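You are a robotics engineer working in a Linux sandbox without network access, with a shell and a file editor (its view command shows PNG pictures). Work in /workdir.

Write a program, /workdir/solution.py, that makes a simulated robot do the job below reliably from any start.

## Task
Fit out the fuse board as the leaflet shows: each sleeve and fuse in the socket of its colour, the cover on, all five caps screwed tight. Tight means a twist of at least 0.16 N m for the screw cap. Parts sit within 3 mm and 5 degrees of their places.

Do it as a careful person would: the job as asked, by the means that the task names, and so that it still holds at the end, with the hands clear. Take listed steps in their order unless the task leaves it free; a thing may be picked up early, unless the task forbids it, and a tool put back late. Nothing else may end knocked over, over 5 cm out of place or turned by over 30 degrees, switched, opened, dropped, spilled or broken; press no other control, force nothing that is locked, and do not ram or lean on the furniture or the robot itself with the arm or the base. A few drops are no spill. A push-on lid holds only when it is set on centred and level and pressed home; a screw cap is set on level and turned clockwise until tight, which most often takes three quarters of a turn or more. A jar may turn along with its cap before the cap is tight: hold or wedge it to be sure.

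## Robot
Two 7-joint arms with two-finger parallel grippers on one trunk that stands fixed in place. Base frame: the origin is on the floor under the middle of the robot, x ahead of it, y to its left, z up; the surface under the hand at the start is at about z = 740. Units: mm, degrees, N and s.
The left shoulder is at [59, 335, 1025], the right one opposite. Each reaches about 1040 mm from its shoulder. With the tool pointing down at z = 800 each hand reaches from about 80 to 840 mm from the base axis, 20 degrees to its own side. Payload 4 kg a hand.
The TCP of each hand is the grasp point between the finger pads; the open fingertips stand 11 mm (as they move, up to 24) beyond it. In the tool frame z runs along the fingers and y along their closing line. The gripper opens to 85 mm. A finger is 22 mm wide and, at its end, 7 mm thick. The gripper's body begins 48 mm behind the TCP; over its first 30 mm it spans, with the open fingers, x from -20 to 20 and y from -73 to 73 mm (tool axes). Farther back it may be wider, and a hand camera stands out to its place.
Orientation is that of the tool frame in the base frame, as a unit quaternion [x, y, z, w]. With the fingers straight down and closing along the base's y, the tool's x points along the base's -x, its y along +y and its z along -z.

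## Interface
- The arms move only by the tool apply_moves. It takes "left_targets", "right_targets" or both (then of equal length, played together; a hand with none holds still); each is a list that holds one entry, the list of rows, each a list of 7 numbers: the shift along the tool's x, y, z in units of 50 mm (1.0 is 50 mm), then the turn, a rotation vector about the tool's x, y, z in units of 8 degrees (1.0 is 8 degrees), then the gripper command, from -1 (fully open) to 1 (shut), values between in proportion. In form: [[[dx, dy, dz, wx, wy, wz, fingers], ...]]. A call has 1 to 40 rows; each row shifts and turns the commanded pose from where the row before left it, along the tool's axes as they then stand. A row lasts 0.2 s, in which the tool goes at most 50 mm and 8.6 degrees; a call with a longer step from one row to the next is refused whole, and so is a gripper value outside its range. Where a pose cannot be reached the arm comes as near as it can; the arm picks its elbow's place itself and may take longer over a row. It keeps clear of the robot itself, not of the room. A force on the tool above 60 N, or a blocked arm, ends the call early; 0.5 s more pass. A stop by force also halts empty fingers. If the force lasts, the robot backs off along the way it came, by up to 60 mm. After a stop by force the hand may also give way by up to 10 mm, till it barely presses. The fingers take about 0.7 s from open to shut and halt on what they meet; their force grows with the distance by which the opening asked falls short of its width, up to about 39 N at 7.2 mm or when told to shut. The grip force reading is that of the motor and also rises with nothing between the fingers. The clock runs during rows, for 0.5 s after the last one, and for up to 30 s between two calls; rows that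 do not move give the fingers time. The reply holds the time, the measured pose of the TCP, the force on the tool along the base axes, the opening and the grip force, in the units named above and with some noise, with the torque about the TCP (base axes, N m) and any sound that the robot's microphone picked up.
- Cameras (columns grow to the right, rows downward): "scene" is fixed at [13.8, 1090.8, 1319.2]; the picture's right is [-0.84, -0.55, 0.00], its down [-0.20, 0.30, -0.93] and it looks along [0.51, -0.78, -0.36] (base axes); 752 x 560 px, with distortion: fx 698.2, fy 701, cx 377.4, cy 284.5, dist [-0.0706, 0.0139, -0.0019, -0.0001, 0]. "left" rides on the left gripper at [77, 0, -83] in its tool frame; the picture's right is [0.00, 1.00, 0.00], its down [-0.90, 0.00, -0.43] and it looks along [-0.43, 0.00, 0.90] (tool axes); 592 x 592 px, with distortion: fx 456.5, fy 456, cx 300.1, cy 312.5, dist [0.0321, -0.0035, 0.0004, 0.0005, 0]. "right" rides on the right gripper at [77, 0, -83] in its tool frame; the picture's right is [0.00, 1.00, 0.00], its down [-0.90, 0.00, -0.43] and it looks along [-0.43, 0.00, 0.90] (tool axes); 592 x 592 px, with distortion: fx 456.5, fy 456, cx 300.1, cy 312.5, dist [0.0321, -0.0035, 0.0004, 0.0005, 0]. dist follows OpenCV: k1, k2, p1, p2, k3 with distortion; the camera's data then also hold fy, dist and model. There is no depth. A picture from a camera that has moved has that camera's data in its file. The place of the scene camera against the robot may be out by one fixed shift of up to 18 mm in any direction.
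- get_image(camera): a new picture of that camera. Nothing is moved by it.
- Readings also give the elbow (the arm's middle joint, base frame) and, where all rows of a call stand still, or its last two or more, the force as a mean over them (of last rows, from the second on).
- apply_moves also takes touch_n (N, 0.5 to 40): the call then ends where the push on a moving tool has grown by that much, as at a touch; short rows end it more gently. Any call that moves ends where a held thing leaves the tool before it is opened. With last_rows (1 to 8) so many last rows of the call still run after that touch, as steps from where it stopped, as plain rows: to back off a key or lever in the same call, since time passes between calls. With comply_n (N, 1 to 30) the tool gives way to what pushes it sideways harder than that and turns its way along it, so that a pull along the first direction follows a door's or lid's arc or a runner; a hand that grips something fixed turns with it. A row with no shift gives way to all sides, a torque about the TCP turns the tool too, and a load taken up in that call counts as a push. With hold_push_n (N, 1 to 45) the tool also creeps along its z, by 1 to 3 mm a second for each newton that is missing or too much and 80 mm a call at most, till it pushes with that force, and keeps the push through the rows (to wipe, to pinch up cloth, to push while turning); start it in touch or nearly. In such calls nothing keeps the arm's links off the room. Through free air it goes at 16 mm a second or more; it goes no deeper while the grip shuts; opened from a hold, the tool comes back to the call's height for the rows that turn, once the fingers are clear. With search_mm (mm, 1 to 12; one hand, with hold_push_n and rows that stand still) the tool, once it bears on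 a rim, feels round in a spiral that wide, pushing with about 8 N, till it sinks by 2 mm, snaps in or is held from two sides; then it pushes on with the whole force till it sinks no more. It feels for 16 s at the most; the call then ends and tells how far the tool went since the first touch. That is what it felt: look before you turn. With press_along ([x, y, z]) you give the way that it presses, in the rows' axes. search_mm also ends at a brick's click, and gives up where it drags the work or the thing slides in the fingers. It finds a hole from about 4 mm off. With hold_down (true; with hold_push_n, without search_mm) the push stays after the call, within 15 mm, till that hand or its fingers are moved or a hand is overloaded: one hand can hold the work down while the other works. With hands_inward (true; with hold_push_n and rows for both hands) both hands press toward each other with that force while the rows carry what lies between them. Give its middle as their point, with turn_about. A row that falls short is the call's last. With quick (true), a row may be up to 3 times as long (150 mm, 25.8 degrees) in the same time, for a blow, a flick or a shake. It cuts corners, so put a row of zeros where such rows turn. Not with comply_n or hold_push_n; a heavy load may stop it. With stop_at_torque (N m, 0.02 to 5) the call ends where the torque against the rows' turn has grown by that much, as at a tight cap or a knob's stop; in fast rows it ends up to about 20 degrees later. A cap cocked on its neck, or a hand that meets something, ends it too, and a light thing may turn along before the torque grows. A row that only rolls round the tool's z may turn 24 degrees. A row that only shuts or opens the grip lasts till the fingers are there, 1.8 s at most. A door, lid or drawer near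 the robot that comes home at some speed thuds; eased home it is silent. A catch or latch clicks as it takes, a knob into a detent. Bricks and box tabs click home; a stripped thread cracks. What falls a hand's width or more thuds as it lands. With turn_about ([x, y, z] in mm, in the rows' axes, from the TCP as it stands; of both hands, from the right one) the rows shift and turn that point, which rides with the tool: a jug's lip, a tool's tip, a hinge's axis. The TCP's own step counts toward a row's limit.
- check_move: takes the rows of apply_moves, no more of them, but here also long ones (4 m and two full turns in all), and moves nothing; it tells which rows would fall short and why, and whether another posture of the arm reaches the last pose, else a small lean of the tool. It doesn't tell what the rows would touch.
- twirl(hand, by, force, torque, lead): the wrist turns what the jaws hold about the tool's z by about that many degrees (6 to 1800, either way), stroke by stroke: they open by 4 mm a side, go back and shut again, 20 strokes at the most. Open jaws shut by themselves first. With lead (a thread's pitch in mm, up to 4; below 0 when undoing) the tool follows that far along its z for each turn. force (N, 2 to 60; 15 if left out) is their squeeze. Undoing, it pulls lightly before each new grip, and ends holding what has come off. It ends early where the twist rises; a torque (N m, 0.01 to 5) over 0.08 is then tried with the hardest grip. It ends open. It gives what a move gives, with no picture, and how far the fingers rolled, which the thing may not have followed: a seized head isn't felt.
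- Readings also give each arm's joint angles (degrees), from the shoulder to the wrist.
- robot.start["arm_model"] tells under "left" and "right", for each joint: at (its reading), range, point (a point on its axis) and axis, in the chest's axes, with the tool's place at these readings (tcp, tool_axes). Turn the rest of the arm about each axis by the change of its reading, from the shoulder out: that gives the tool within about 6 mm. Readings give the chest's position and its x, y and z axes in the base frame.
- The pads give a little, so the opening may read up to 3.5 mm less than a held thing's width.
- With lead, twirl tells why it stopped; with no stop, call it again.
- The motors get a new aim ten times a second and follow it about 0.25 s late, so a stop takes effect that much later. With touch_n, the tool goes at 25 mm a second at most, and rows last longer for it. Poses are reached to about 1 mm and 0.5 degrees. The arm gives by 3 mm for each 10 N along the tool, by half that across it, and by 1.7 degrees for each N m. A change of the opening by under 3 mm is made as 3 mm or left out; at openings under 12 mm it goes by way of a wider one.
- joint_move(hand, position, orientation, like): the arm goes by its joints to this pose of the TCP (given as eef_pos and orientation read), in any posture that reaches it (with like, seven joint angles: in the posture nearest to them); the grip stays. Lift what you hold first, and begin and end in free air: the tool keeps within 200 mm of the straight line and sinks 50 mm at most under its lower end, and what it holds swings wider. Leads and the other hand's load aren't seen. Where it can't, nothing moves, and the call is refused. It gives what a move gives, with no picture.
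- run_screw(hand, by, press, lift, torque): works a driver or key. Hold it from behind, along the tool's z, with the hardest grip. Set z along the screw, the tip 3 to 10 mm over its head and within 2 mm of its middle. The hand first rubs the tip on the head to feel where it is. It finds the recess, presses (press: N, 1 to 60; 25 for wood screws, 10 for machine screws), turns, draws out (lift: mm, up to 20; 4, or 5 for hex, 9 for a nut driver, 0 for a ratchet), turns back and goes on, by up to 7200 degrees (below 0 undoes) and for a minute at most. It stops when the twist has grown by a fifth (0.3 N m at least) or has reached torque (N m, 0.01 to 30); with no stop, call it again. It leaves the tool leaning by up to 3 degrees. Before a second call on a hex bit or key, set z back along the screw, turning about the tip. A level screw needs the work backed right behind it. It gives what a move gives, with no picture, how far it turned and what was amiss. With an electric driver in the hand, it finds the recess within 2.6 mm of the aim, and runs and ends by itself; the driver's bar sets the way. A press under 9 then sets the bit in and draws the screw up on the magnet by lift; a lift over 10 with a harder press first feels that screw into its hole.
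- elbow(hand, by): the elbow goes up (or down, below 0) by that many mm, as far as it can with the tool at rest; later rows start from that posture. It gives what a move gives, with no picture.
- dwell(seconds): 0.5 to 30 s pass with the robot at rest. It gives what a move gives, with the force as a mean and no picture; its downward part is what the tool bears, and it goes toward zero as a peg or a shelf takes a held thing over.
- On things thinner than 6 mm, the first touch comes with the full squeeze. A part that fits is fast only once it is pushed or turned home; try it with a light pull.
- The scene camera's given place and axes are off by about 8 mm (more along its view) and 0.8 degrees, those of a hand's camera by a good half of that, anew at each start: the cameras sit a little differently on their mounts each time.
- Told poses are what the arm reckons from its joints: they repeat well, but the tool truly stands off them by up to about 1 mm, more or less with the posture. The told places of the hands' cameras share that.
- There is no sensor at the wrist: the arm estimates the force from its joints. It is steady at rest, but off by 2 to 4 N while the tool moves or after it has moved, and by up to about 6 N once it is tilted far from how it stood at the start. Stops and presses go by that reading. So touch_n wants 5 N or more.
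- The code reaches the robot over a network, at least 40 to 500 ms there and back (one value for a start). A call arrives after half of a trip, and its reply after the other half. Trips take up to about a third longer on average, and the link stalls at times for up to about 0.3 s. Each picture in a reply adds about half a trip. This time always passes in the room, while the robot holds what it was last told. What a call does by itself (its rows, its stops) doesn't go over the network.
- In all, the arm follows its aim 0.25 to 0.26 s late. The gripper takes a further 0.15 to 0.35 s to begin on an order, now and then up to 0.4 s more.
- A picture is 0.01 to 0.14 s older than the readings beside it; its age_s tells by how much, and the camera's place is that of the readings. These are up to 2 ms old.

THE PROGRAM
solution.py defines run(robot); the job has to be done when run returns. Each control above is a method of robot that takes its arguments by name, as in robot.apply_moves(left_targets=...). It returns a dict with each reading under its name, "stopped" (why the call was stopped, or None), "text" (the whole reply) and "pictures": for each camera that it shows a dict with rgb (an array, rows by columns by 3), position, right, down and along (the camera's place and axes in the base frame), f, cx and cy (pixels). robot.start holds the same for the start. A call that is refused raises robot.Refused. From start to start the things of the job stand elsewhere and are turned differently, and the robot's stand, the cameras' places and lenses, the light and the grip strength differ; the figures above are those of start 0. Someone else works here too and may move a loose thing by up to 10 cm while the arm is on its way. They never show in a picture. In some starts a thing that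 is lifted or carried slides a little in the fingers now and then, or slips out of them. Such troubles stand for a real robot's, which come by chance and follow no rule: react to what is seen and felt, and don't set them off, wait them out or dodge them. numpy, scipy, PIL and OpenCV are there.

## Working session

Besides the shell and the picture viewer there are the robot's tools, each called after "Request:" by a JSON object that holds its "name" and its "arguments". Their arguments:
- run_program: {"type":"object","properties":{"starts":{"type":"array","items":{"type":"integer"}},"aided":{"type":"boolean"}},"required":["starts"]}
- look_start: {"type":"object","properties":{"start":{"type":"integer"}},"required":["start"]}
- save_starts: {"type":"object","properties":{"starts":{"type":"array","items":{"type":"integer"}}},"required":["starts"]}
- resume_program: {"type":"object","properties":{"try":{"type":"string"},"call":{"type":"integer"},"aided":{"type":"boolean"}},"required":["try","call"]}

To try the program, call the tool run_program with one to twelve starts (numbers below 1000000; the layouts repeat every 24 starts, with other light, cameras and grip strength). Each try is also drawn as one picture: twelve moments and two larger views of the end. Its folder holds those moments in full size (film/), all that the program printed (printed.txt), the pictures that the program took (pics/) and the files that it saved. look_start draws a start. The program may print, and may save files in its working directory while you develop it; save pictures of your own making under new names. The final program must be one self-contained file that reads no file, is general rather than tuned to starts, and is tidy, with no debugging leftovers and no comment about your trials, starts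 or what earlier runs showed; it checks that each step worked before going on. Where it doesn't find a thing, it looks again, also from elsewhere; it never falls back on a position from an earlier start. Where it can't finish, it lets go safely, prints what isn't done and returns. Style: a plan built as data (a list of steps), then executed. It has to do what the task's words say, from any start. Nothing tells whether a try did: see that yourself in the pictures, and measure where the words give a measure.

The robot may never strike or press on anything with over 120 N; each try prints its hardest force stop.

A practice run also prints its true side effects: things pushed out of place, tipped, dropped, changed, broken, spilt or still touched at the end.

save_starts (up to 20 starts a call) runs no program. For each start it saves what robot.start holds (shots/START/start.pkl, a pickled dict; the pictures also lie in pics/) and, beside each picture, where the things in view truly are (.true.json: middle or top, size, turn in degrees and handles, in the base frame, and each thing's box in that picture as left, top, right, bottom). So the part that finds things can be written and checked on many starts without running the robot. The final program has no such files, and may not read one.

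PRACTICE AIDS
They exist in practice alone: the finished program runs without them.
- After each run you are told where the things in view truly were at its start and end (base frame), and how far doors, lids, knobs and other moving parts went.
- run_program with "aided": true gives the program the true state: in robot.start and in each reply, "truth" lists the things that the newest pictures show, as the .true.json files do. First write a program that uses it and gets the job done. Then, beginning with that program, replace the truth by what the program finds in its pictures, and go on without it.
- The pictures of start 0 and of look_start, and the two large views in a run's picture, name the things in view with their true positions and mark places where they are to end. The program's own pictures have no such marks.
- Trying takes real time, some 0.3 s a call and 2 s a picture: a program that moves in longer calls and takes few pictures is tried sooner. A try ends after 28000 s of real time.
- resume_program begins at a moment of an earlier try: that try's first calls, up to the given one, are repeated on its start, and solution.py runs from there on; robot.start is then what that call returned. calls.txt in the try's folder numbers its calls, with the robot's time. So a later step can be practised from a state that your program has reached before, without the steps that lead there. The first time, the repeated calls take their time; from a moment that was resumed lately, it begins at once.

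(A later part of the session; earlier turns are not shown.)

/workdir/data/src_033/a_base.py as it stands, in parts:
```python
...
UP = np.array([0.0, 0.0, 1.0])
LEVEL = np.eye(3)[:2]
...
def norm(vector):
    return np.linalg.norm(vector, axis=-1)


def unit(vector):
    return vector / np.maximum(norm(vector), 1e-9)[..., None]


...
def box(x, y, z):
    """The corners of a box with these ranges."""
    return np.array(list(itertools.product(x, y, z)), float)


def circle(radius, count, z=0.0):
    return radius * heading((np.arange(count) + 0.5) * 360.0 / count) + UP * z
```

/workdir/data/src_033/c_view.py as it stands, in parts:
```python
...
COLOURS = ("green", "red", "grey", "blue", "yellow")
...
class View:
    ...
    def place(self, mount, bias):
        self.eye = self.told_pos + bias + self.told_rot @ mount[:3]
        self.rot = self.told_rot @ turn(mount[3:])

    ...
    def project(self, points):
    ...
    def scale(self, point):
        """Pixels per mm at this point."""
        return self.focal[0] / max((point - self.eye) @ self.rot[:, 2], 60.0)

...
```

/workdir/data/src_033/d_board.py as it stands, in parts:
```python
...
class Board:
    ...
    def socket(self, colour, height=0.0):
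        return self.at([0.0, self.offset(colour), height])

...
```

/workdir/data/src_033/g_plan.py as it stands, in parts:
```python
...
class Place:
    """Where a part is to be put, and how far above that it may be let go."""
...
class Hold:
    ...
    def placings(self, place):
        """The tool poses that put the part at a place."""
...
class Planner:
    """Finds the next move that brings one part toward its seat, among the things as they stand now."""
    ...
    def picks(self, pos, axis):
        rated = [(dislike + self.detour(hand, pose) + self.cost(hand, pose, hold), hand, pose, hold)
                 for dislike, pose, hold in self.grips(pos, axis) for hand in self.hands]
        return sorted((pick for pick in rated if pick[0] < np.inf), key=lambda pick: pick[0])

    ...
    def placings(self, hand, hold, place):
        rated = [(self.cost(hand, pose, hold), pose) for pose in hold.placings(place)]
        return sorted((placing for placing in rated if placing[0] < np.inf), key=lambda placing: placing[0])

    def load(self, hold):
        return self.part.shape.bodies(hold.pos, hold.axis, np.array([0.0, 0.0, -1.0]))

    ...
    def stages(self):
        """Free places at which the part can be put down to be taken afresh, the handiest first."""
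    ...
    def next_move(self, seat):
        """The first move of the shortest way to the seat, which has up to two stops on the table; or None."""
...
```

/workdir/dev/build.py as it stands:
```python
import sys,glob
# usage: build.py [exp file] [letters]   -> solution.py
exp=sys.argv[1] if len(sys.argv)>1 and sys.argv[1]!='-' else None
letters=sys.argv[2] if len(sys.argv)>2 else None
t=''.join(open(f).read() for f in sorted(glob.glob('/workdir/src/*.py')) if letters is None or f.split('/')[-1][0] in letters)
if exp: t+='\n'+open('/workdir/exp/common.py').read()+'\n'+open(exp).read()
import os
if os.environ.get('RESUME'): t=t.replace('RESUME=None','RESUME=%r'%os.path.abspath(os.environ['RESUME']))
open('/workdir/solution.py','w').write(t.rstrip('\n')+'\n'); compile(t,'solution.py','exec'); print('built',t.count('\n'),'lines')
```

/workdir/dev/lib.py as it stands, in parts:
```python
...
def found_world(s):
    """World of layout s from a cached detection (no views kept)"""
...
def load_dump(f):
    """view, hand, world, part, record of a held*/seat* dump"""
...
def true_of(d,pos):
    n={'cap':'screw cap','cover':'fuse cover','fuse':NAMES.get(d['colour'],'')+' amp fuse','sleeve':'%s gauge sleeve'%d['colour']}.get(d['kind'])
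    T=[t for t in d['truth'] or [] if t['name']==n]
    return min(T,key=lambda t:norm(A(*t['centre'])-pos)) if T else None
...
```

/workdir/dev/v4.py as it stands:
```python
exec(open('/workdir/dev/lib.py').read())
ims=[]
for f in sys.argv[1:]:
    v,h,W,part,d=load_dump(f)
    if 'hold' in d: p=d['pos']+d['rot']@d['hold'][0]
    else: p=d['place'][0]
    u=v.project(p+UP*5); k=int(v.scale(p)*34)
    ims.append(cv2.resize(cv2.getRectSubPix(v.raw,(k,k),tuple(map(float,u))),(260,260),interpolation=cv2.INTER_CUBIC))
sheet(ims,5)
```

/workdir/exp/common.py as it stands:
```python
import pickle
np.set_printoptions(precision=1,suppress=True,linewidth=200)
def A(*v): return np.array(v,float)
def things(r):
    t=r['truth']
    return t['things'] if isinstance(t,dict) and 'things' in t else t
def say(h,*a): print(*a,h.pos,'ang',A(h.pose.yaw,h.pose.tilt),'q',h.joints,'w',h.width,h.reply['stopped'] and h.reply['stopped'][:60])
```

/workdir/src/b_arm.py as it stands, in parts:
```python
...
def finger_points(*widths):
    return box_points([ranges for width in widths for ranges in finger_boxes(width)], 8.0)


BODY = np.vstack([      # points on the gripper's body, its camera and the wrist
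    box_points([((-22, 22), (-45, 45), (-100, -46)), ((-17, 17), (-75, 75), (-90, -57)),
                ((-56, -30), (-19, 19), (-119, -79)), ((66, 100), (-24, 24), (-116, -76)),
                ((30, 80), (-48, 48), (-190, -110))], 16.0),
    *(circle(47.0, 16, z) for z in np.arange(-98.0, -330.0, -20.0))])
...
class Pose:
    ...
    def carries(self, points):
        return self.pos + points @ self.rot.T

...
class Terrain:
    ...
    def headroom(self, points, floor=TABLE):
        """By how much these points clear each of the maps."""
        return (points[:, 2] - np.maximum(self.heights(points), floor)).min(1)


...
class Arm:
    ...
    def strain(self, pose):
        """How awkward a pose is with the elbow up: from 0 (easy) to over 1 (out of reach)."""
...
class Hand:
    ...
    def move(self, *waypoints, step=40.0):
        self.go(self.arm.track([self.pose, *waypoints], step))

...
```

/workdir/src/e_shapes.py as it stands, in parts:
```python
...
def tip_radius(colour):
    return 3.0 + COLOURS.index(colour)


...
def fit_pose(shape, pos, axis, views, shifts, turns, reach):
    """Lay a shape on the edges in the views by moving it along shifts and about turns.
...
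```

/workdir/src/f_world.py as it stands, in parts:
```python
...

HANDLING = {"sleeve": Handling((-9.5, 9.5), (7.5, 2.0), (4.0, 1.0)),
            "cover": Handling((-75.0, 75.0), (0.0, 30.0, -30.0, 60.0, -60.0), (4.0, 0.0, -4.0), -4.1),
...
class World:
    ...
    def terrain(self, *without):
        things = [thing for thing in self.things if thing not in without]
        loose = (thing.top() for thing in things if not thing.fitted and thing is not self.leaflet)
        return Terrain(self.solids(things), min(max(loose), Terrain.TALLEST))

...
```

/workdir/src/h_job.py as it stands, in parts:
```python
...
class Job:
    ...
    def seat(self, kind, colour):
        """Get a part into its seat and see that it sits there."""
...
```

Request:
{"name": "run_program", "arguments": {"starts": [105,106,107,108,109,110], "aided": true}}

```text
start 105: the program ran to its end; ended at 193 s after 67 calls; force stops 0; side effects: none; picture: runs/034_start105/film.png
truly, at the start (base frame, mm): fuse cover middle [702.0, 119.0, 752.0], turned -90.0 degrees; green gauge sleeve middle [776.0, 275.0, 749.0], turned 125.0 degrees; six amp fuse middle [768.0, 231.0, 765.0], turned 94.0 degrees; red gauge sleeve middle [767.0, 319.0, 749.0], turned -1.0 degrees; ten amp fuse middle [581.0, 342.0, 765.0], turned -119.0 degrees; grey gauge sleeve middle [474.0, 185.0, 749.0], turned -107.0 degrees; sixteen amp fuse middle [792.0, 15.0, 765.0], turned 106.0 degrees; blue gauge sleeve middle [434.0, 464.0, 749.0], turned -143.0 degrees; twenty amp fuse middle [420.0, 163.0, 765.0], turned -6.0 degrees; yellow gauge sleeve middle [597.0, 421.0, 749.0], turned -99.0 degrees; twenty-five amp fuse middle [437.0, 413.0, 765.0], turned -148.0 degrees; screw cap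 middle [720.0, -220.0, 757.0], turned -21.0 degrees; screw cap middle [470.0, -209.0, 757.0], turned -38.0 degrees; screw cap middle [750.0, -93.0, 757.0], turned -113.0 degrees; screw cap middle [584.0, -245.0, 757.0], turned 106.0 degrees; screw cap middle [689.0, -327.0, 757.0], turned -110.0 degrees
truly, at the end (base frame, mm): fuse cover middle [702.0, 119.0, 752.0], turned -90.0 degrees; green gauge sleeve middle [776.0, 275.0, 749.0], turned 125.0 degrees; six amp fuse middle [768.0, 231.0, 765.0], turned 94.0 degrees; red gauge sleeve middle [767.0, 319.0, 749.0], turned -1.0 degrees; ten amp fuse middle [581.0, 342.0, 765.0], turned -119.0 degrees; grey gauge sleeve middle [474.0, 185.0, 749.0], turned -107.0 degrees; sixteen amp fuse middle [792.0, 15.0, 765.0], turned 106.0 degrees; blue gauge sleeve middle [434.0, 464.0, 749.0], turned -143.0 degrees; twenty amp fuse middle [420.0, 163.0, 765.0], turned -6.0 degrees; yellow gauge sleeve middle [597.0, 421.0, 749.0], turned -99.0 degrees; twenty-five amp fuse middle [437.0, 413.0, 765.0], turned -148.0 degrees; screw cap middle [720.0, -220.0, 757.0], turned -21.0 degrees; screw cap middle [470.0, -209.0, 757.0], turned -38.0 degrees; screw cap middle [750.0, -93.0, 757.0], turned -113.0 degrees; screw cap middle [584.0, -245.0, 757.0], turned 106.0 degrees; screw cap middle [689.0, -327.0, 757.0], turned -110.0 degrees
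The fuse board is fitted out.

start 106: the program ran to its end; ended at 193 s after 69 calls; force stops 0; side effects: none; picture: runs/034_start106/film.png
truly, at the start (base frame, mm): fuse cover middle [764.0, -61.0, 752.0], turned -84.0 degrees; green gauge sleeve middle [472.0, 101.0, 749.0], turned 162.0 degrees; six amp fuse middle [902.0, 403.0, 765.0], turned -120.0 degrees; red gauge sleeve middle [663.0, 234.0, 749.0], turned -40.0 degrees; ten amp fuse middle [623.0, 143.0, 765.0], turned -77.0 degrees; grey gauge sleeve middle [436.0, -12.0, 749.0], turned -73.0 degrees; sixteen amp fuse middle [847.0, 223.0, 765.0], turned 112.0 degrees; blue gauge sleeve middle [410.0, 117.0, 749.0], turned -77.0 degrees; twenty amp fuse middle [662.0, 277.0, 765.0], turned -1.0 degrees; yellow gauge sleeve middle [605.0, 235.0, 749.0], turned -84.0 degrees; twenty-five amp fuse middle [522.0, 135.0, 765.0], turned -56.0 degrees; screw cap middle [537.0, -48.0, 757.0], turned -17.0 degrees; screw cap middle [501.0, -184.0, 757.0], turned -1.0 degrees; screw cap middle [686.0, -386.0, 757.0], turned 12.0 degrees; screw cap middle [751.0, -445.0, 757.0], turned -132.0 degrees; screw cap middle [525.0, -456.0, 757.0], turned -140.0 degrees
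truly, at the end (base frame, mm): fuse cover middle [764.0, -61.0, 752.0], turned -84.0 degrees; green gauge sleeve middle [472.0, 101.0, 749.0], turned 162.0 degrees; six amp fuse middle [902.0, 403.0, 765.0], turned -120.0 degrees; red gauge sleeve middle [663.0, 234.0, 749.0], turned -40.0 degrees; ten amp fuse middle [623.0, 143.0, 765.0], turned -77.0 degrees; grey gauge sleeve middle [436.0, -12.0, 749.0], turned -73.0 degrees; sixteen amp fuse middle [847.0, 223.0, 765.0], turned 112.0 degrees; blue gauge sleeve middle [410.0, 117.0, 749.0], turned -77.0 degrees; twenty amp fuse middle [662.0, 277.0, 765.0], turned -1.0 degrees; yellow gauge sleeve middle [605.0, 235.0, 749.0], turned -84.0 degrees; twenty-five amp fuse middle [522.0, 135.0, 765.0], turned -56.0 degrees; screw cap middle [537.0, -48.0, 757.0], turned -17.0 degrees; screw cap middle [501.0, -184.0, 757.0], turned -1.0 degrees; screw cap middle [686.0, -386.0, 757.0], turned 12.0 degrees; screw cap middle [751.0, -445.0, 757.0], turned -132.0 degrees; screw cap middle [525.0, -456.0, 757.0], turned -140.0 degrees
The fuse board is fitted out.

start 107: the program ran to its end; ended at 189 s after 67 calls; force stops 0; side effects: none; picture: runs/034_start107/film.png
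truly, at the start (base frame, mm): fuse cover middle [708.0, -51.0, 752.0], turned -93.0 degrees; green gauge sleeve middle [634.0, 261.0, 749.0], turned -26.0 degrees; six amp fuse middle [747.0, 162.0, 765.0], turned -42.0 degrees; red gauge sleeve middle [798.0, 417.0, 749.0], turned -4.0 degrees; ten amp fuse middle [432.0, 168.0, 765.0], turned 171.0 degrees; grey gauge sleeve middle [641.0, 214.0, 749.0], turned 30.0 degrees; sixteen amp fuse middle [566.0, 254.0, 765.0], turned -135.0 degrees; blue gauge sleeve middle [784.0, 248.0, 749.0], turned 114.0 degrees; twenty amp fuse middle [686.0, 173.0, 765.0], turned -161.0 degrees; yellow gauge sleeve middle [591.0, 383.0, 749.0], turned 62.0 degrees; twenty-five amp fuse middle [857.0, 294.0, 765.0], turned -56.0 degrees; screw cap middle [800.0, -291.0, 757.0], turned 147.0 degrees; screw cap middle [616.0, -432.0, 757.0], turned -79.0 degrees; screw cap middle [516.0, -269.0, 757.0], turned 46.0 degrees; screw cap middle [481.0, -154.0, 757.0], turned 167.0 degrees; screw cap middle [647.0, -346.0, 757.0], turned 67.0 degrees
truly, at the end (base frame, mm): fuse cover middle [708.0, -51.0, 752.0], turned -93.0 degrees; green gauge sleeve middle [634.0, 261.0, 749.0], turned -26.0 degrees; six amp fuse middle [747.0, 162.0, 765.0], turned -42.0 degrees; red gauge sleeve middle [798.0, 417.0, 749.0], turned -4.0 degrees; ten amp fuse middle [432.0, 168.0, 765.0], turned 171.0 degrees; grey gauge sleeve middle [641.0, 214.0, 749.0], turned 30.0 degrees; sixteen amp fuse middle [566.0, 254.0, 765.0], turned -135.0 degrees; blue gauge sleeve middle [784.0, 248.0, 749.0], turned 114.0 degrees; twenty amp fuse middle [686.0, 173.0, 765.0], turned -161.0 degrees; yellow gauge sleeve middle [591.0, 383.0, 749.0], turned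 62.0 degrees; twenty-five amp fuse middle [857.0, 294.0, 765.0], turned -56.0 degrees; screw cap middle [800.0, -291.0, 757.0], turned 147.0 degrees; screw cap middle [616.0, -432.0, 757.0], turned -79.0 degrees; screw cap middle [516.0, -269.0, 757.0], turned 46.0 degrees; screw cap middle [481.0, -154.0, 757.0], turned 167.0 degrees; screw cap middle [647.0, -346.0, 757.0], turned 67.0 degrees
The fuse board is fitted out.

start 108: the program ran to its end; ended at 182 s after 67 calls; force stops 0; side effects: none; picture: runs/034_start108/film.png
truly, at the start (base frame, mm): fuse cover middle [699.0, -67.0, 752.0], turned -87.0 degrees; green gauge sleeve middle [431.0, 80.0, 749.0], turned 82.0 degrees; six amp fuse middle [811.0, 199.0, 765.0], turned 126.0 degrees; red gauge sleeve middle [497.0, 383.0, 749.0], turned -101.0 degrees; ten amp fuse middle [584.0, 179.0, 765.0], turned -48.0 degrees; grey gauge sleeve middle [637.0, 265.0, 749.0], turned -150.0 degrees; sixteen amp fuse middle [780.0, -15.0, 765.0], turned 166.0 degrees; blue gauge sleeve middle [816.0, 279.0, 749.0], turned -65.0 degrees; twenty amp fuse middle [769.0, 89.0, 765.0], turned 21.0 degrees; yellow gauge sleeve middle [621.0, 328.0, 749.0], turned -97.0 degrees; twenty-five amp fuse middle [452.0, 298.0, 765.0], turned -116.0 degrees; screw cap middle [426.0, -98.0, 757.0], turned -85.0 degrees; screw cap middle [695.0, -427.0, 757.0], turned 36.0 degrees; screw cap middle [537.0, -412.0, 757.0], turned -51.0 degrees; screw cap middle [704.0, -325.0, 757.0], turned 62.0 degrees; screw cap middle [607.0, -288.0, 757.0], turned -27.0 degrees
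truly, at the end (base frame, mm): fuse cover middle [699.0, -67.0, 752.0], turned -87.0 degrees; green gauge sleeve middle [431.0, 80.0, 749.0], turned 82.0 degrees; six amp fuse middle [811.0, 199.0, 765.0], turned 126.0 degrees; red gauge sleeve middle [497.0, 383.0, 749.0], turned -101.0 degrees; ten amp fuse middle [584.0, 179.0, 765.0], turned -48.0 degrees; grey gauge sleeve middle [637.0, 265.0, 749.0], turned -150.0 degrees; sixteen amp fuse middle [780.0, -15.0, 765.0], turned 166.0 degrees; blue gauge sleeve middle [816.0, 279.0, 749.0], turned -65.0 degrees; twenty amp fuse middle [769.0, 89.0, 765.0], turned 21.0 degrees; yellow gauge sleeve middle [621.0, 328.0, 749.0], turned -97.0 degrees; twenty-five amp fuse middle [452.0, 298.0, 765.0], turned -116.0 degrees; screw cap middle [426.0, -98.0, 757.0], turned -85.0 degrees; screw cap middle [695.0, -427.0, 757.0], turned 36.0 degrees; screw cap middle [537.0, -412.0, 757.0], turned -51.0 degrees; screw cap middle [704.0, -325.0, 757.0], turned 62.0 degrees; screw cap middle [607.0, -288.0, 757.0], turned -27.0 degrees
The fuse board is fitted out.

start 109: the program ran to its end; ended at 222 s after 67 calls; force stops 0; side effects: none; picture: runs/034_start109/film.png
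truly, at the start (base frame, mm): fuse cover middle [760.0, -30.0, 752.0], turned -89.0 degrees; green gauge sleeve middle [843.0, 353.0, 749.0], turned -145.0 degrees; six amp fuse middle [486.0, 348.0, 765.0], turned -101.0 degrees; red gauge sleeve middle [898.0, 366.0, 749.0], turned 111.0 degrees; ten amp fuse middle [439.0, 130.0, 765.0], turned 92.0 degrees; grey gauge sleeve middle [533.0, 1.0, 749.0], turned 115.0 degrees; sixteen amp fuse middle [701.0, -116.0, 765.0], turned 93.0 degrees; blue gauge sleeve middle [568.0, 277.0, 749.0], turned 28.0 degrees; twenty amp fuse middle [633.0, 456.0, 765.0], turned -118.0 degrees; yellow gauge sleeve middle [444.0, 26.0, 749.0], turned -166.0 degrees; twenty-five amp fuse middle [627.0, 211.0, 765.0], turned 43.0 degrees; screw cap middle [726.0, -322.0, 757.0], turned 156.0 degrees; screw cap middle [596.0, -328.0, 757.0], turned -33.0 degrees; screw cap middle [493.0, -80.0, 757.0], turned 45.0 degrees; screw cap middle [772.0, -410.0, 757.0], turned 107.0 degrees; screw cap middle [761.0, -248.0, 757.0], turned 176.0 degrees
truly, at the end (base frame, mm): fuse cover middle [760.0, -30.0, 752.0], turned -89.0 degrees; six amp fuse middle [486.0, 348.0, 765.0], turned -101.0 degrees; ten amp fuse middle [439.0, 130.0, 765.0], turned 92.0 degrees; grey gauge sleeve middle [533.0, 1.0, 749.0], turned 115.0 degrees; sixteen amp fuse middle [701.0, -116.0, 765.0], turned 93.0 degrees; blue gauge sleeve middle [568.0, 277.0, 749.0], turned 28.0 degrees; twenty amp fuse middle [633.0, 456.0, 765.0], turned -118.0 degrees; yellow gauge sleeve middle [444.0, 26.0, 749.0], turned -166.0 degrees; twenty-five amp fuse middle [627.0, 211.0, 765.0], turned 43.0 degrees; screw cap middle [726.0, -322.0, 757.0], turned 156.0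 degrees; screw cap middle [596.0, -328.0, 757.0], turned -33.0 degrees; screw cap middle [493.0, -80.0, 757.0], turned 45.0 degrees; screw cap middle [772.0, -410.0, 757.0], turned 107.0 degrees; screw cap middle [761.0, -248.0, 757.0], turned 176.0 degrees
The fuse board is fitted out.

start 110: the program ran to its end; ended at 193 s after 67 calls; force stops 0; side effects: none; picture: runs/034_start110/film.png
truly, at the start (base frame, mm): fuse cover middle [766.0, 63.0, 752.0], turned 90.0 degrees; green gauge sleeve middle [860.0, 351.0, 749.0], turned -17.0 degrees; six amp fuse middle [507.0, 280.0, 765.0], turned 83.0 degrees; red gauge sleeve middle [633.0, 490.0, 749.0], turned -82.0 degrees; ten amp fuse middle [634.0, 406.0, 765.0], turned 118.0 degrees; grey gauge sleeve middle [552.0, 431.0, 749.0], turned 135.0 degrees; sixteen amp fuse middle [699.0, 80.0, 765.0], turned 76.0 degrees; blue gauge sleeve middle [710.0, 226.0, 749.0], turned -85.0 degrees; twenty amp fuse middle [678.0, 171.0, 765.0], turned -102.0 degrees; yellow gauge sleeve middle [413.0, 378.0, 749.0], turned 19.0 degrees; twenty-five amp fuse middle [823.0, 525.0, 765.0], turned -39.0 degrees; screw cap middle [722.0, -132.0, 757.0], turned -76.0 degrees; screw cap middle [737.0, -226.0, 757.0], turned 151.0 degrees; screw cap middle [501.0, -251.0, 757.0], turned 105.0 degrees; screw cap middle [800.0, -312.0, 757.0], turned 48.0 degrees; screw cap middle [645.0, -271.0, 757.0], turned 121.0 degrees
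truly, at the end (base frame, mm): fuse cover middle [766.0, 63.0, 752.0], turned 90.0 degrees; green gauge sleeve middle [860.0, 351.0, 749.0], turned -17.0 degrees; six amp fuse middle [507.0, 280.0, 765.0], turned 83.0 degrees; red gauge sleeve middle [633.0, 490.0, 749.0], turned -82.0 degrees; ten amp fuse middle [634.0, 406.0, 765.0], turned 118.0 degrees; grey gauge sleeve middle [552.0, 431.0, 749.0], turned 135.0 degrees; sixteen amp fuse middle [699.0, 80.0, 765.0], turned 76.0 degrees; blue gauge sleeve middle [710.0, 226.0, 749.0], turned -85.0 degrees; twenty amp fuse middle [678.0, 171.0, 765.0], turned -102.0 degrees; yellow gauge sleeve middle [413.0, 378.0, 749.0], turned 19.0 degrees; twenty-five amp fuse middle [823.0, 525.0, 765.0], turned -39.0 degrees; screw cap middle [722.0, -132.0, 757.0], turned -76.0 degrees; screw cap middle [737.0, -226.0, 757.0], turned 151.0 degrees; screw cap middle [501.0, -251.0, 757.0], turned 105.0 degrees; screw cap middle [645.0, -271.0, 757.0], turned 121.0 degrees; fuse holder middle [710.0, 385.0, 751.0], turned -90.0 degrees
The fuse board is fitted out.
```

```bash
cd /workdir; export OMP_NUM_THREADS=1 OPENBLAS_NUM_THREADS=1; cat runs/034_start105/log.txt | cut -c1-150; cat > dev/p3.py <<'E'
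exec(open('/workdir/dev/lib.py').read())
W,hands=found_world(9); part=W.sleeves['grey']; part.axis=-UP; print(part.pos)
P=Planner(W,hands,part); picks=P.picks(part.pos,part.axis)
print(sorted({(p[2].tilt,*np.round(p[3].pos,1)) for p in picks}))
for st in P.stages():
    m=P.move(picks,st); print(st.pos,st.axis,m and (m.pick.tilt,m.hold.pos))
for c,h,pose,hold in picks:
    if pose.tilt in(-35,60,50) and pose.yaw==0:
        st=[s for s in P.stages() if abs(s.axis[2])<.5][0]
        for q in hold.placings(st):
            print(pose.tilt,hold.pos,hold.opening,'->',q.tilt,round(q.yaw),P.terrain.headroom(q.carries(finger_points(hold.width,hold.opening)))[0],P.terrain.headroom(q.carries(BODY))[1],h.arm.strain(q))
E
python dev/p3.py | cut -c1-200 | head -60
```

```text
  43   110 survey; lost: []
  48   146 no move
  52   160 no move
  56   170 no move
  60   178 no move
  64   186 no move
  66   190 let_go
  67   193 >>> The fuse board is fitted out.
  67   193 cpu 25 real 118 mem 294
[474.44 185.08 749.5 ]
[(-25.0, np.float64(-0.8), np.float64(0.0), np.float64(21.3)), (-12.0, np.float64(-0.4), np.float64(-0.0), np.float64(21.2)), (0.0, np.float64(0.0), np.float64(0.0), np.float64(18.2)), (0.0, np.float6
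[450.    0.  749.5] [0. 0. 1.] None
[ 470.  -120.   749.5] [0. 0. 1.] None
[450.  240.  749.5] [0. 0. 1.] None
[450.     0.   750.75] [1. 0. 0.] None
[450.     0.   750.75] [0.5  0.87 0.  ] None
[450.     0.   750.75] [-0.5   0.87  0.  ] None
[450.     0.   750.75] [-1.  0.  0.] None
[450.     0.   750.75] [-0.5  -0.87  0.  ] None
[450.     0.   750.75] [ 0.5  -0.87  0.  ] None
[ 470.   -120.    750.75] [1. 0. 0.] None
[ 470.   -120.    750.75] [0.5  0.87 0.  ] None
[ 470.   -120.    750.75] [-0.5   0.87  0.  ] None
[ 470.   -120.    750.75] [-1.  0.  0.] None
[ 470.   -120.    750.75] [-0.5  -0.87  0.  ] None
[ 470.   -120.    750.75] [ 0.5  -0.87  0.  ] None
[450.   240.   750.75] [1. 0. 0.] None
[450.   240.   750.75] [0.5  0.87 0.  ] None
[450.   240.   750.75] [-0.5   0.87  0.  ] None
[450.   240.   750.75] [-1.  0.  0.] None
[450.   240.   750.75] [-0.5  -0.87  0.  ] None
[450.   240.   750.75] [ 0.5  -0.87  0.  ] None
```

```bash
cd /workdir; export OMP_NUM_THREADS=1 OPENBLAS_NUM_THREADS=1; sed -i 's/Handling((-9.5, 9.5), (7.5, 2.0), (4.0, 1.0))/Handling((-9.5, 9.5), (7.5, 2.0, -7.5, -2.0), (4.0, 1.0))/' src/f_world.py; cat > dev/p3.py <<'E'
exec(open('/workdir/dev/lib.py').read())
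for s in map(int,sys.argv[1:]):
  W,hands=found_world(s); o=[]
  for c in COLOURS:
    part=W.sleeves[c]; part.axis=-UP; seat=Place(W.board.socket(c,26.5),UP,7.6,True); d=''; t0=time.time()
    for k in range(5):
        m=Planner(W,hands,part).next_move(seat)
        if m is None: d+='FAIL'; break
        d+='%s%.0f'%(m.hand.side[0],m.pick.tilt)+('' if m.place is seat else '>%s'%'LUI'[int(round(m.place.axis[2]))]); part.pos,part.axis=m.place.pos,m.place.axis
        if m.place is seat: break
    part.pos,part.axis,part.fitted=seat.pos,UP,True; o.append(d+'(%.0fs)'%(time.time()-t0))
  print(s,*o,flush=True)
E
python dev/p3.py 9 10 11
```

```text
9 l50>Ll-25>Ul0(10s) l50>Ll-25>Ul0(11s) l50>Ll-25>Ul0(12s) l50>Ll-25>Ul0(11s) l50>Ll-25>Ul0(11s)
10 r50>Ll-25>Ul0(11s) r50>Ll-25>Ur0(10s) l50>Ll-25>Ur0(11s) r50>Ll-25>Ur0(11s) l50>Ll-25>Ur0(10s)
11 l50>Lr-25>Ul0(11s) l50>Lr-25>Ul0(10s) l50>Lr-25>Ul0(10s) l50>Lr-25>Ur0(9s) l50>Lr-25>Ur0(11s)
```

```bash
cd /workdir; python dev/build.py exp/flip.py
```

```text
built 1747 lines
```

Request:
{"name": "run_program", "arguments": {"starts": [105,106], "aided": true}}

```text
start 105: the program ran to its end; ended at 681 s after 271 calls; force stops 0; side effects: none; picture: runs/035_start105/film.png
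truly, at the start (base frame, mm): fuse cover middle [702.0, 119.0, 752.0], turned -90.0 degrees; green gauge sleeve middle [776.0, 275.0, 749.0], turned 125.0 degrees; six amp fuse middle [768.0, 231.0, 765.0], turned 94.0 degrees; red gauge sleeve middle [767.0, 319.0, 749.0], turned -1.0 degrees; ten amp fuse middle [581.0, 342.0, 765.0], turned -119.0 degrees; grey gauge sleeve middle [474.0, 185.0, 749.0], turned -107.0 degrees; sixteen amp fuse middle [792.0, 15.0, 765.0], turned 106.0 degrees; blue gauge sleeve middle [434.0, 464.0, 749.0], turned -143.0 degrees; twenty amp fuse middle [420.0, 163.0, 765.0], turned -6.0 degrees; yellow gauge sleeve middle [597.0, 421.0, 749.0], turned -99.0 degrees; twenty-five amp fuse middle [437.0, 413.0, 765.0], turned -148.0 degrees; screw cap middle [720.0, -220.0, 757.0], turned -21.0 degrees; screw cap middle [470.0, -209.0, 757.0], turned -38.0 degrees; screw cap middle [750.0, -93.0, 757.0], turned -113.0 degrees; screw cap middle [584.0, -245.0, 757.0], turned 106.0 degrees; screw cap middle [689.0, -327.0, 757.0], turned -110.0 degrees
truly, at the end (base frame, mm): 
The fuse board is fitted out.

start 106: the program ran to its end; ended at 943 s after 391 calls; force stops 0; side effects: none; picture: runs/035_start106/film.png
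truly, at the start (base frame, mm): fuse cover middle [764.0, -61.0, 752.0], turned -84.0 degrees; green gauge sleeve middle [472.0, 101.0, 749.0], turned 162.0 degrees; six amp fuse middle [902.0, 403.0, 765.0], turned -120.0 degrees; red gauge sleeve middle [663.0, 234.0, 749.0], turned -40.0 degrees; ten amp fuse middle [623.0, 143.0, 765.0], turned -77.0 degrees; grey gauge sleeve middle [436.0, -12.0, 749.0], turned -73.0 degrees; sixteen amp fuse middle [847.0, 223.0, 765.0], turned 112.0 degrees; blue gauge sleeve middle [410.0, 117.0, 749.0], turned -77.0 degrees; twenty amp fuse middle [662.0, 277.0, 765.0], turned -1.0 degrees; yellow gauge sleeve middle [605.0, 235.0, 749.0], turned -84.0 degrees; twenty-five amp fuse middle [522.0, 135.0, 765.0], turned -56.0 degrees; screw cap middle [537.0, -48.0, 757.0], turned -17.0 degrees; screw cap middle [501.0, -184.0, 757.0], turned -1.0 degrees; screw cap middle [686.0, -386.0, 757.0], turned 12.0 degrees; screw cap middle [751.0, -445.0, 757.0], turned -132.0 degrees; screw cap middle [525.0, -456.0, 757.0], turned -140.0 degrees
truly, at the end (base frame, mm): fuse cover middle [764.0, -61.0, 752.0], turned -84.0 degrees; green gauge sleeve middle [460.0, 61.0, 749.0], turned -146.0 degrees; six amp fuse middle [902.0, 403.0, 765.0], turned -120.0 degrees; red gauge sleeve middle [380.0, -160.0, 749.0], turned -168.0 degrees; ten amp fuse middle [623.0, 143.0, 765.0], turned -77.0 degrees; grey gauge sleeve middle [441.0, 200.0, 749.0], turned 159.0 degrees; sixteen amp fuse middle [847.0, 223.0, 765.0], turned 112.0 degrees; blue gauge sleeve middle [421.0, -20.0, 749.0], turned 62.0 degrees; twenty amp fuse middle [662.0, 277.0, 765.0], turned -1.0 degrees; yellow gauge sleeve middle [419.0, -120.0, 749.0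], turned 48.0 degrees; twenty-five amp fuse middle [522.0, 135.0, 765.0], turned -56.0 degrees; screw cap middle [537.0, -48.0, 757.0], turned -17.0 degrees; screw cap middle [501.0, -184.0, 757.0], turned -1.0 degrees; screw cap middle [686.0, -386.0, 757.0], turned 12.0 degrees; screw cap middle [751.0, -445.0, 757.0], turned -132.0 degrees; screw cap middle [525.0, -456.0, 757.0], turned -140.0 degrees
The fuse board is fitted out.
```

```bash
cd /workdir; export OMP_NUM_THREADS=1 OPENBLAS_NUM_THREADS=1; cat runs/035_start105/log.txt | cut -c1-150 | head -50; python dev/an.py 035 130 30 | tail -32;  python dev/v4.py $(ls runs/035_start106/facei* | head -10) $(ls runs/035_start106/faceh* | head -10)
```

```text
  43   110 survey; lost: []
  56   166 take green sleeve l [776.2 275.2 749.5] yaw 300 tilt 50 open 34 w 21.3 hold [-5.7  0.  25.2] lag [-0.1 -0.4 -0. ] err [0.2 0.2 0.5] tilt 0
  58   173   held  d [0. 0. 0.] ang 0.0 same was err [ 0.7 -0.  -0.6] tilt 90
  62   181   lower ok yaw 180 tilt -40 at [429.5   0.1 768.4] off [-0.4 -0.5 -2.1]  STAGE [1. 0. 0.]
  72   202 take green sleeve l [448.7   1.7 750.8] yaw -1 tilt -25 open 34 w 22.0 hold [-6.5 -0.  22.7] lag [0.4 0.2 0.5] err [-0.3 -0.3  0.8] tilt 90
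  74   207   held SLID d [-0.  0. -0.] ang 6.5  was err [-0.3  0.1 -0.8] tilt 180
  76   212   held SLID d [-4.4  0.   7.5] ang 8.8  was err [ 0.1  0.5 -0.1] tilt 97
  78   216   held  d [0. 0. 0.] ang 0.0 same was err [ 3.5  2.5 -8.4] tilt 178
  82   224   lower ok yaw 30 tilt 62 at [401.2 -10.9 775.2] off [ 0.4  0.3 -4. ]  STAGE [0. 0. 1.]
  87   242   MOVED green sleeve [420.    0.  749.5] [414.8  -3.8 749.5]
 102   286 take red sleeve l [768.  319.  749.5] yaw 0 tilt 50 open 34 w 20.6 hold [-5.2  0.  24.9] lag [ 0.2 -0.3  0.5] err [1.  0.  0.5] tilt 0
 104   293   held  d [0. 0. 0.] ang 0.0 same was err [ 0.3 -0.2 -0.3] tilt 90
 108   302   lower ok yaw -180 tilt -40 at [450.   -0.1 768.4] off [-0.2  0.6 -2. ] touch STAGE [1. 0. 0.]
 118   324 take red sleeve l [469.2  -3.  750.8] yaw 4 tilt -25 open 34 w 22.0 hold [-6.5 -0.  23.1] lag [0.3 0.7 0.1] err [-0.8 -0.   0.8] tilt 90
 120   330   held SLID d [-0.3  0.  -0.2] ang 5.7  was err [-0.  -0.  -0.6] tilt 177
 122   334   held  d [0. 0. 0.] ang 0.0 same was err [-0.9 -0.  -0. ] tilt 96
 126   342   lower ok yaw 0 tilt -19 at [464.  -79.9 772. ] off [ 0.1 -0.9 -1.1]  STAGE [1. 0. 0.]
 140   374 take red sleeve r [451.9 -81.7 750.8] yaw -2 tilt -25 open 34 w 22.0 hold [-7.4 -0.  23.4] lag [-0.7  0.2  0.2] err [-0.1  0.3  0.8] tilt 9
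 142   380   held SLID d [-4.9  0.   8.6] ang 2.9  was err [ 0.7 -0.  -0.1] tilt 180
 144   382   held  d [0. 0. 0.] ang 0.0 same was err [ 5.2 -2.4 -9. ] tilt 177
 148   390   lower ok yaw 330 tilt 62 at [ 420.6 -108.8  777.5] off [-0.4  0.4 -3.2]  STAGE [0. 0. 1.]
 152   398   MOVED red sleeve [ 440.  -120.   749.5] [ 436.2 -118.   749.5]
 170   455 take grey sleeve l [474.8 184.4 749.5] yaw 15 tilt -12 open 34 w 22.0 hold [ 1.8  0.  27.5] lag [ 0.3 -0.2 -0.1] err [ 0.8 -0.6  0.5] tilt 
 172   458   held  d [0. 0. 0.] ang 0.0 same was err [0.7 0.1 0.4] tilt 0
 176   466   lower ok yaw 15 tilt -12 at [423.8 241.  778.8] off [ 0.5 -0.4 -2. ] touch STAGE [0. 0. 1.]
 194   502 take blue sleeve l [434.3 464.6 749.5] yaw 300 tilt 60 open 34 w 21.7 hold [-6.6 -0.  24.3] lag [ 0.4 -0.2 -0.2] err [0.3 0.6 0.5] tilt 0
 196   508   held  d [0. 0. 0.] ang 0.0 same was err [ 0.2 -0.4  0.7] tilt 90
 200   516   lower ok yaw -180 tilt -30 at [432.2  80.  770.5] off [ 0.  -0.4 -2. ]  STAGE [1. 0. 0.]
 210   538 take blue sleeve l [449.   78.  750.8] yaw 0 tilt -25 open 34 w 22.0 hold [-6.7 -0.  23.4] lag [ 0.   0.4 -0.1] err [-1.   0.   0.8] tilt 9
 212   543   held SLID d [-4.7  0.   7.2] ang 0.8  was err [ 0.2  0.6 -0.7] tilt 179
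 214   545   held  d [0. 0. 0.] ang 0.0 same was err [ 3.7  2.2 -7.4] tilt 179
 218   553   lower ok yaw 30 tilt 64 at [400.5  68.7 775.1] off [-0.3  0.6 -4.4]  STAGE [0. 0. 1.]
 236   594 take yellow sleeve l [597.8 419.7 749.5] yaw 315 tilt 50 open 34 w 22.0 hold [-5.1 -0.  25. ] lag [ 0.4 -0.2  0.5] err [ 0.8 -1.3  0.5] til
 239   606   held  d [0. 0. 0.] ang 0.0 same was err [ 0.4  0.4 -1.7] tilt 90
 243   614   lower ok yaw -180 tilt -40 at [450.   -0.1 768.6] off [ 0.3  0.1 -2.9]  STAGE [1. 0. 0.]
 253   635 take yellow sleeve l [470.    0.  750.8] yaw 0 tilt -25 open 34 w 22.0 hold [-6.   0.  22.6] lag [ 1.  -0.3  0.3] err [0.  0.  0.8] tilt 90
 255   640   held  d [0. 0. 0.] ang 0.0 same was err [-0.4  0.8  0.9] tilt 179
 259   648   lower ok yaw 285 tilt 65 at [ 515.4 -122.7  766.5] off [-0.2 -0.2 -1.1]  STAGE [0. 0. 1.]
 270   676 let_go
 271   681 >>> The fuse board is fitted out.
 271   681 cpu 50 real 292 mem 286
 212   543   held SLID d [-4.7  0.   7.2] ang 0.8  was err [ 0.2  0.6 -0.7] tilt 179
 214   545   held  d [0. 0. 0.] ang 0.0 same was err [ 3.7  2.2 -7.4] tilt 179
== 035_start106 takes 12 stages 12 surveys 4 rolls  |  391   944 cpu 80 real 411 mem 328 DONE
   (  57   160 take green sleeve r [472.  100.3 749.5] yaw 0 tilt 50 open 34 w 22.0 hold [-6.  -0.  25.3] lag [ 0.)
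  68   192   MOVED green sleeve [490.   60.  750.8] [477.6 145.2 750.8]
  75   212 take green sleeve r [477.6 145.2 750.8] yaw 140 tilt -35 open 34 w 21.7 hold [-1.2 -0.  24. ] lag [-0.8 -0.1  0. ] err 
  77   221   held SLID d [ 13.6   0.  -10.5] ang 0.8  was err [ -0.2  -0.3 -15.3] tilt 2
   (  94   259 take green sleeve l [489.2  62.6 750.8] yaw -1 tilt -25 open 34 w 22.0 hold [-6.8 -0.  23.2] lag [0)
 108   289   LOST  rack [759.5 235.  751. ]
 115   315   found  rack [759.1 234.7 751. ] [-0.  1.  0.] 
   ( 121   326 take red sleeve r [662.6 233.3 749.5] yaw 45 tilt 50 open 34 w 22.0 hold [-5.7  0.  24.8] lag [-0. )
 123   332   held SLID d [ 6.6  0.  -8. ] ang 2.3  was err [-0.9 -0.6 -0.3] tilt 89
 125   334   held  d [0. 0. 0.] ang 0.0 same was err [-10.6   0.    1.4] tilt 90
 129   342   lower FAILED yaw 178 tilt -41 at [499.6  20.4 766. ] off [-0.1  0.1  0.2] touch STAGE [1. 0. 0.]
 134   358   MOVED red sleeve [510.   20.  750.8] [520.7  17.  750.8]
   ( 141   379 take red sleeve r [520.7  17.  750.8] yaw 357 tilt 50 open 34 w 22.0 hold [ 2.   0.  24.6] lag [ 0.)
 151   399   MOVED  cap [ 685.9 -385.6  757. ] [ 688.5 -390.   757. ]
   ( 167   437 take grey sleeve l [436.  -12.6 749.5] yaw 15 tilt 50 open 34 w 22.0 hold [-5.7  0.  25.8] lag [ 0.)
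 179   471   LOST grey sleeve [450.  -20.  750.8]
 208   524   found grey sleeve [448.9 -20.1 750.8] [ 1. -0.  0.] 
   ( 214   542 take grey sleeve r [448.9 -20.1 750.8] yaw -0 tilt -25 open 34 w 22.0 hold [-7.1 -0.  24.3] lag [-0)
 216   548   held SLID d [0.2 0.  0.1] ang 5.2  was err [ 0.3 -1.  -0.6] tilt 180
 226   565   LOST grey sleeve [450.  -20.  750.8]
 253   613   found grey sleeve [451.6 -21.  750.8] [-1.  0.  0.] 
   ( 261   640 take grey sleeve l [451.6 -21.  750.8] yaw 357 tilt 50 open 34 w 22.0 hold [ 1.3  0.  25.1] lag [ 0)
 271   661   MOVED  cap [ 501.  -184.4  757. ] [ 499.4 -190.8  757. ]
   ( 285   691 take blue sleeve l [409.3 115.8 749.5] yaw 255 tilt 50 open 34 w 21.7 hold [-6.1 -0.  25. ] lag [ 0)
 297   721   LOST blue sleeve [450.  -20.  750.8]
 324   773   MOVED  cap [ 499.4 -190.8  757. ] [ 500.7 -184.6  757. ]
 324   773   found blue sleeve [450.1 -22.5 750.8] [-1.  0.  0.] 
heights {}
lower off {}
```

View /workdir/view/m.jpg

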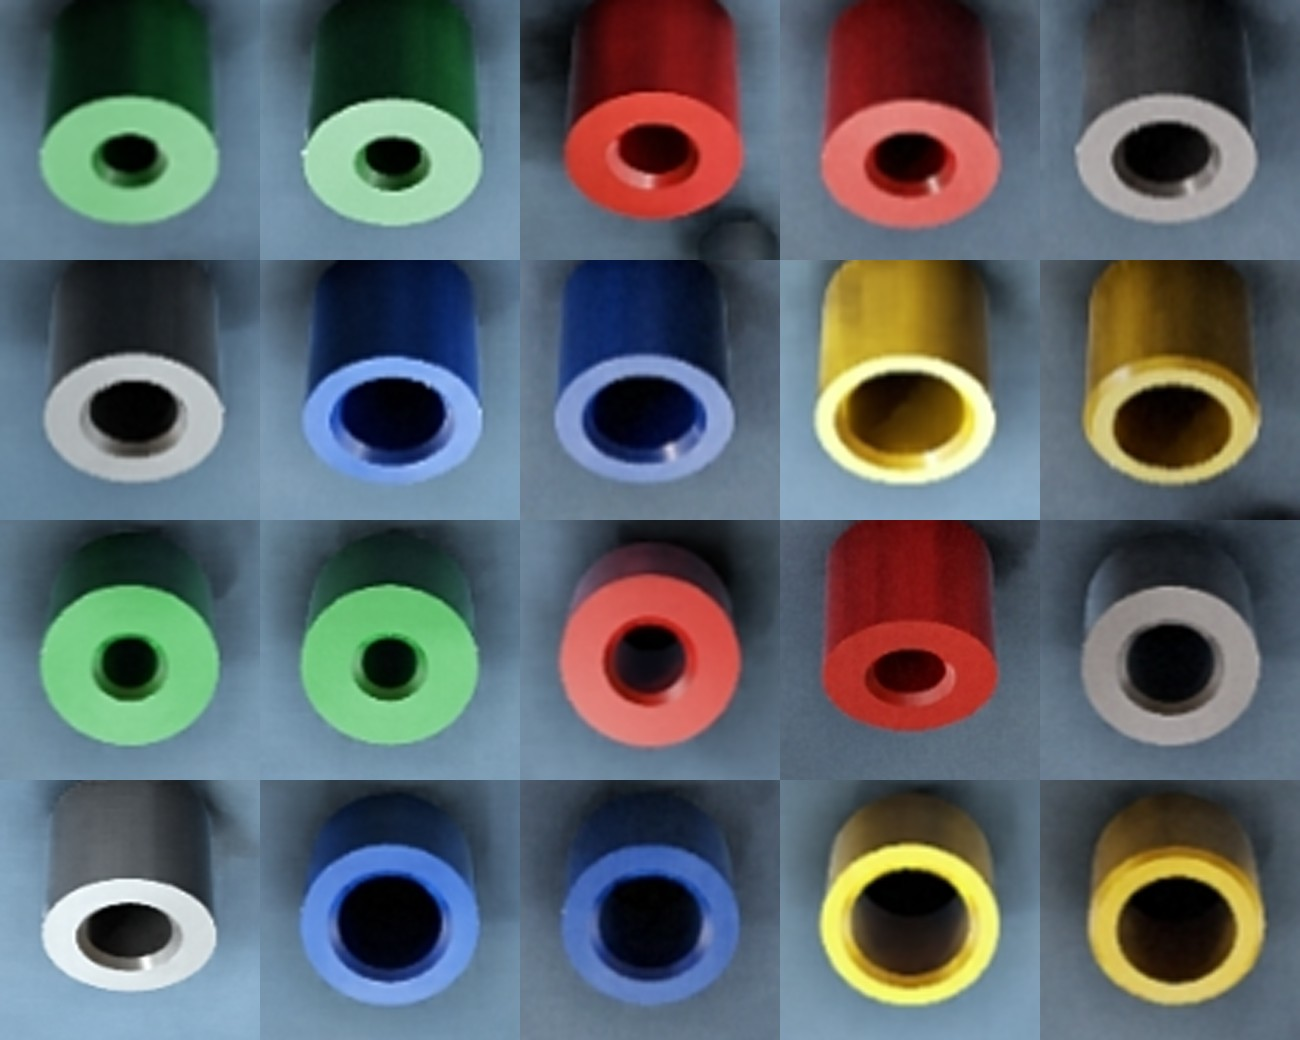

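```bash
cd /workdir; export OMP_NUM_THREADS=1 OPENBLAS_NUM_THREADS=1; cat > dev/u2.py <<'E'
exec(open('/workdir/dev/lib.py').read())
def mouth_contrast(v,top,mouth):
    c=top+box(np.arange(-.8,.9,.2),np.arange(-.8,.9,.2),[0])[:,None]
    def ring(r): return cv2.remap(np.float32(v.raw),np.float32(v.project(c+circle(r,32))),None,cv2.INTER_LINEAR)
    a,b=ring(mouth+.45),ring(mouth-.55)
    return np.median(norm(a-b)/(norm(a)+norm(b)+20),1).min(), np.mean(norm(a-b)/(norm(a)+norm(b)+20),1).min()
R=[]
for f in sorted(sum((glob.glob(r) for r in sys.argv[1:]),[])):
    d=pickle.load(open(f,'rb'))
    if d['kind']!='sleeve' or 'index' not in d: continue
    v,h,W,part,d=load_dump(f); pos=d['place'][0]
    t=true_of(d,pos)
    if t is None or norm(pos-t['centre'])>8 or 10<t['tilt']<170: continue
    pos,axis=fit_pose(part.shape,pos,UP,[v],3*LEVEL,3*UP,6.)
    R.append((*mouth_contrast(v,pos+UP*9.5,tip_radius(d['colour'])+1.8),v.scale(pos),np.degrees(np.arcsin(unit(v.eye-pos)[2])),d['colour'],f[5:],'INVERTED' if t['tilt']>90 else ''))
R.sort(key=lambda r:r[1]); print(len(R))
for r in R[:24]+[r for r in R[24:] if r[-1]]: print('%.3f %.3f  scale %.1f el %.0f %s %s %s'%r)
print(np.percentile([r[1] for r in R],[5,25,50,75]))
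E
python dev/u2.py 'runs/03[45]*/face*.pkl';  python dev/u2.py 'runs/02[49]*/seat*.pkl' 'runs/03[03]*/seat*.pkl' | head -9
```

```text
96
0.003 0.003  scale 2.4 el 66 red 035_start105/faceh0152.pkl INVERTED
0.008 0.008  scale 2.5 el 65 blue 035_start105/faceh0222.pkl INVERTED
0.006 0.009  scale 2.4 el 65 green 035_start105/faceh0087.pkl INVERTED
0.011 0.013  scale 2.4 el 64 yellow 035_start106/faceh0386.pkl INVERTED
0.012 0.014  scale 2.2 el 41 yellow 035_start106/facei0388.pkl INVERTED
0.008 0.016  scale 2.3 el 42 green 035_start105/facei0090.pkl INVERTED
0.009 0.020  scale 2.3 el 42 blue 035_start105/facei0224.pkl INVERTED
0.004 0.021  scale 2.2 el 43 red 035_start105/facei0154.pkl INVERTED
0.015 0.023  scale 2.2 el 41 yellow 034_start110/facei0064.pkl 
0.022 0.027  scale 2.5 el 56 yellow 034_start110/faceh0062.pkl 
0.023 0.037  scale 2.3 el 42 yellow 034_start105/facei0064.pkl 
0.021 0.038  scale 2.2 el 41 yellow 034_start109/facei0064.pkl 
0.030 0.042  scale 2.5 el 66 yellow 034_start105/faceh0062.pkl 
0.033 0.042  scale 2.4 el 65 yellow 034_start109/faceh0062.pkl 
0.031 0.044  scale 2.5 el 65 yellow 035_start106/faceh0349.pkl 
0.022 0.045  scale 2.3 el 42 green 034_start105/facei0048.pkl 
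0.035 0.046  scale 2.5 el 66 yellow 034_start106/faceh0064.pkl 
0.010 0.046  scale 2.2 el 41 grey 034_start109/facei0056.pkl 
0.045 0.049  scale 2.3 el 42 red 034_start105/facei0052.pkl 
0.034 0.049  scale 2.5 el 66 yellow 035_start105/faceh0226.pkl 
0.020 0.050  scale 2.2 el 41 blue 034_start110/facei0060.pkl 
0.044 0.050  scale 2.3 el 67 yellow 034_start108/faceh0062.pkl 
0.049 0.051  scale 2.3 el 42 red 035_start105/facei0094.pkl 
0.030 0.052  scale 2.4 el 65 grey 034_start106/faceh0055.pkl 
[0.02 0.05 0.07 0.09]
135
0.012 0.019  scale 2.1 el 43 green 033_start6/seat0136.pkl INVERTED
0.021 0.029  scale 2.2 el 42 yellow 030_start102/seat0159.pkl 
0.017 0.035  scale 2.1 el 43 yellow 033_start6/seat0221.pkl 
0.021 0.037  scale 2.2 el 43 yellow 033_start13/seat0178.pkl 
0.024 0.038  scale 2.2 el 43 yellow 030_start104/seat0146.pkl 
0.020 0.039  scale 2.1 el 43 yellow 030_start99/seat0181.pkl 
0.023 0.041  scale 2.1 el 43 grey 033_start1/seat0095.pkl 
0.022 0.043  scale 2.3 el 42 yellow 033_start9/seat0144.pkl 
```

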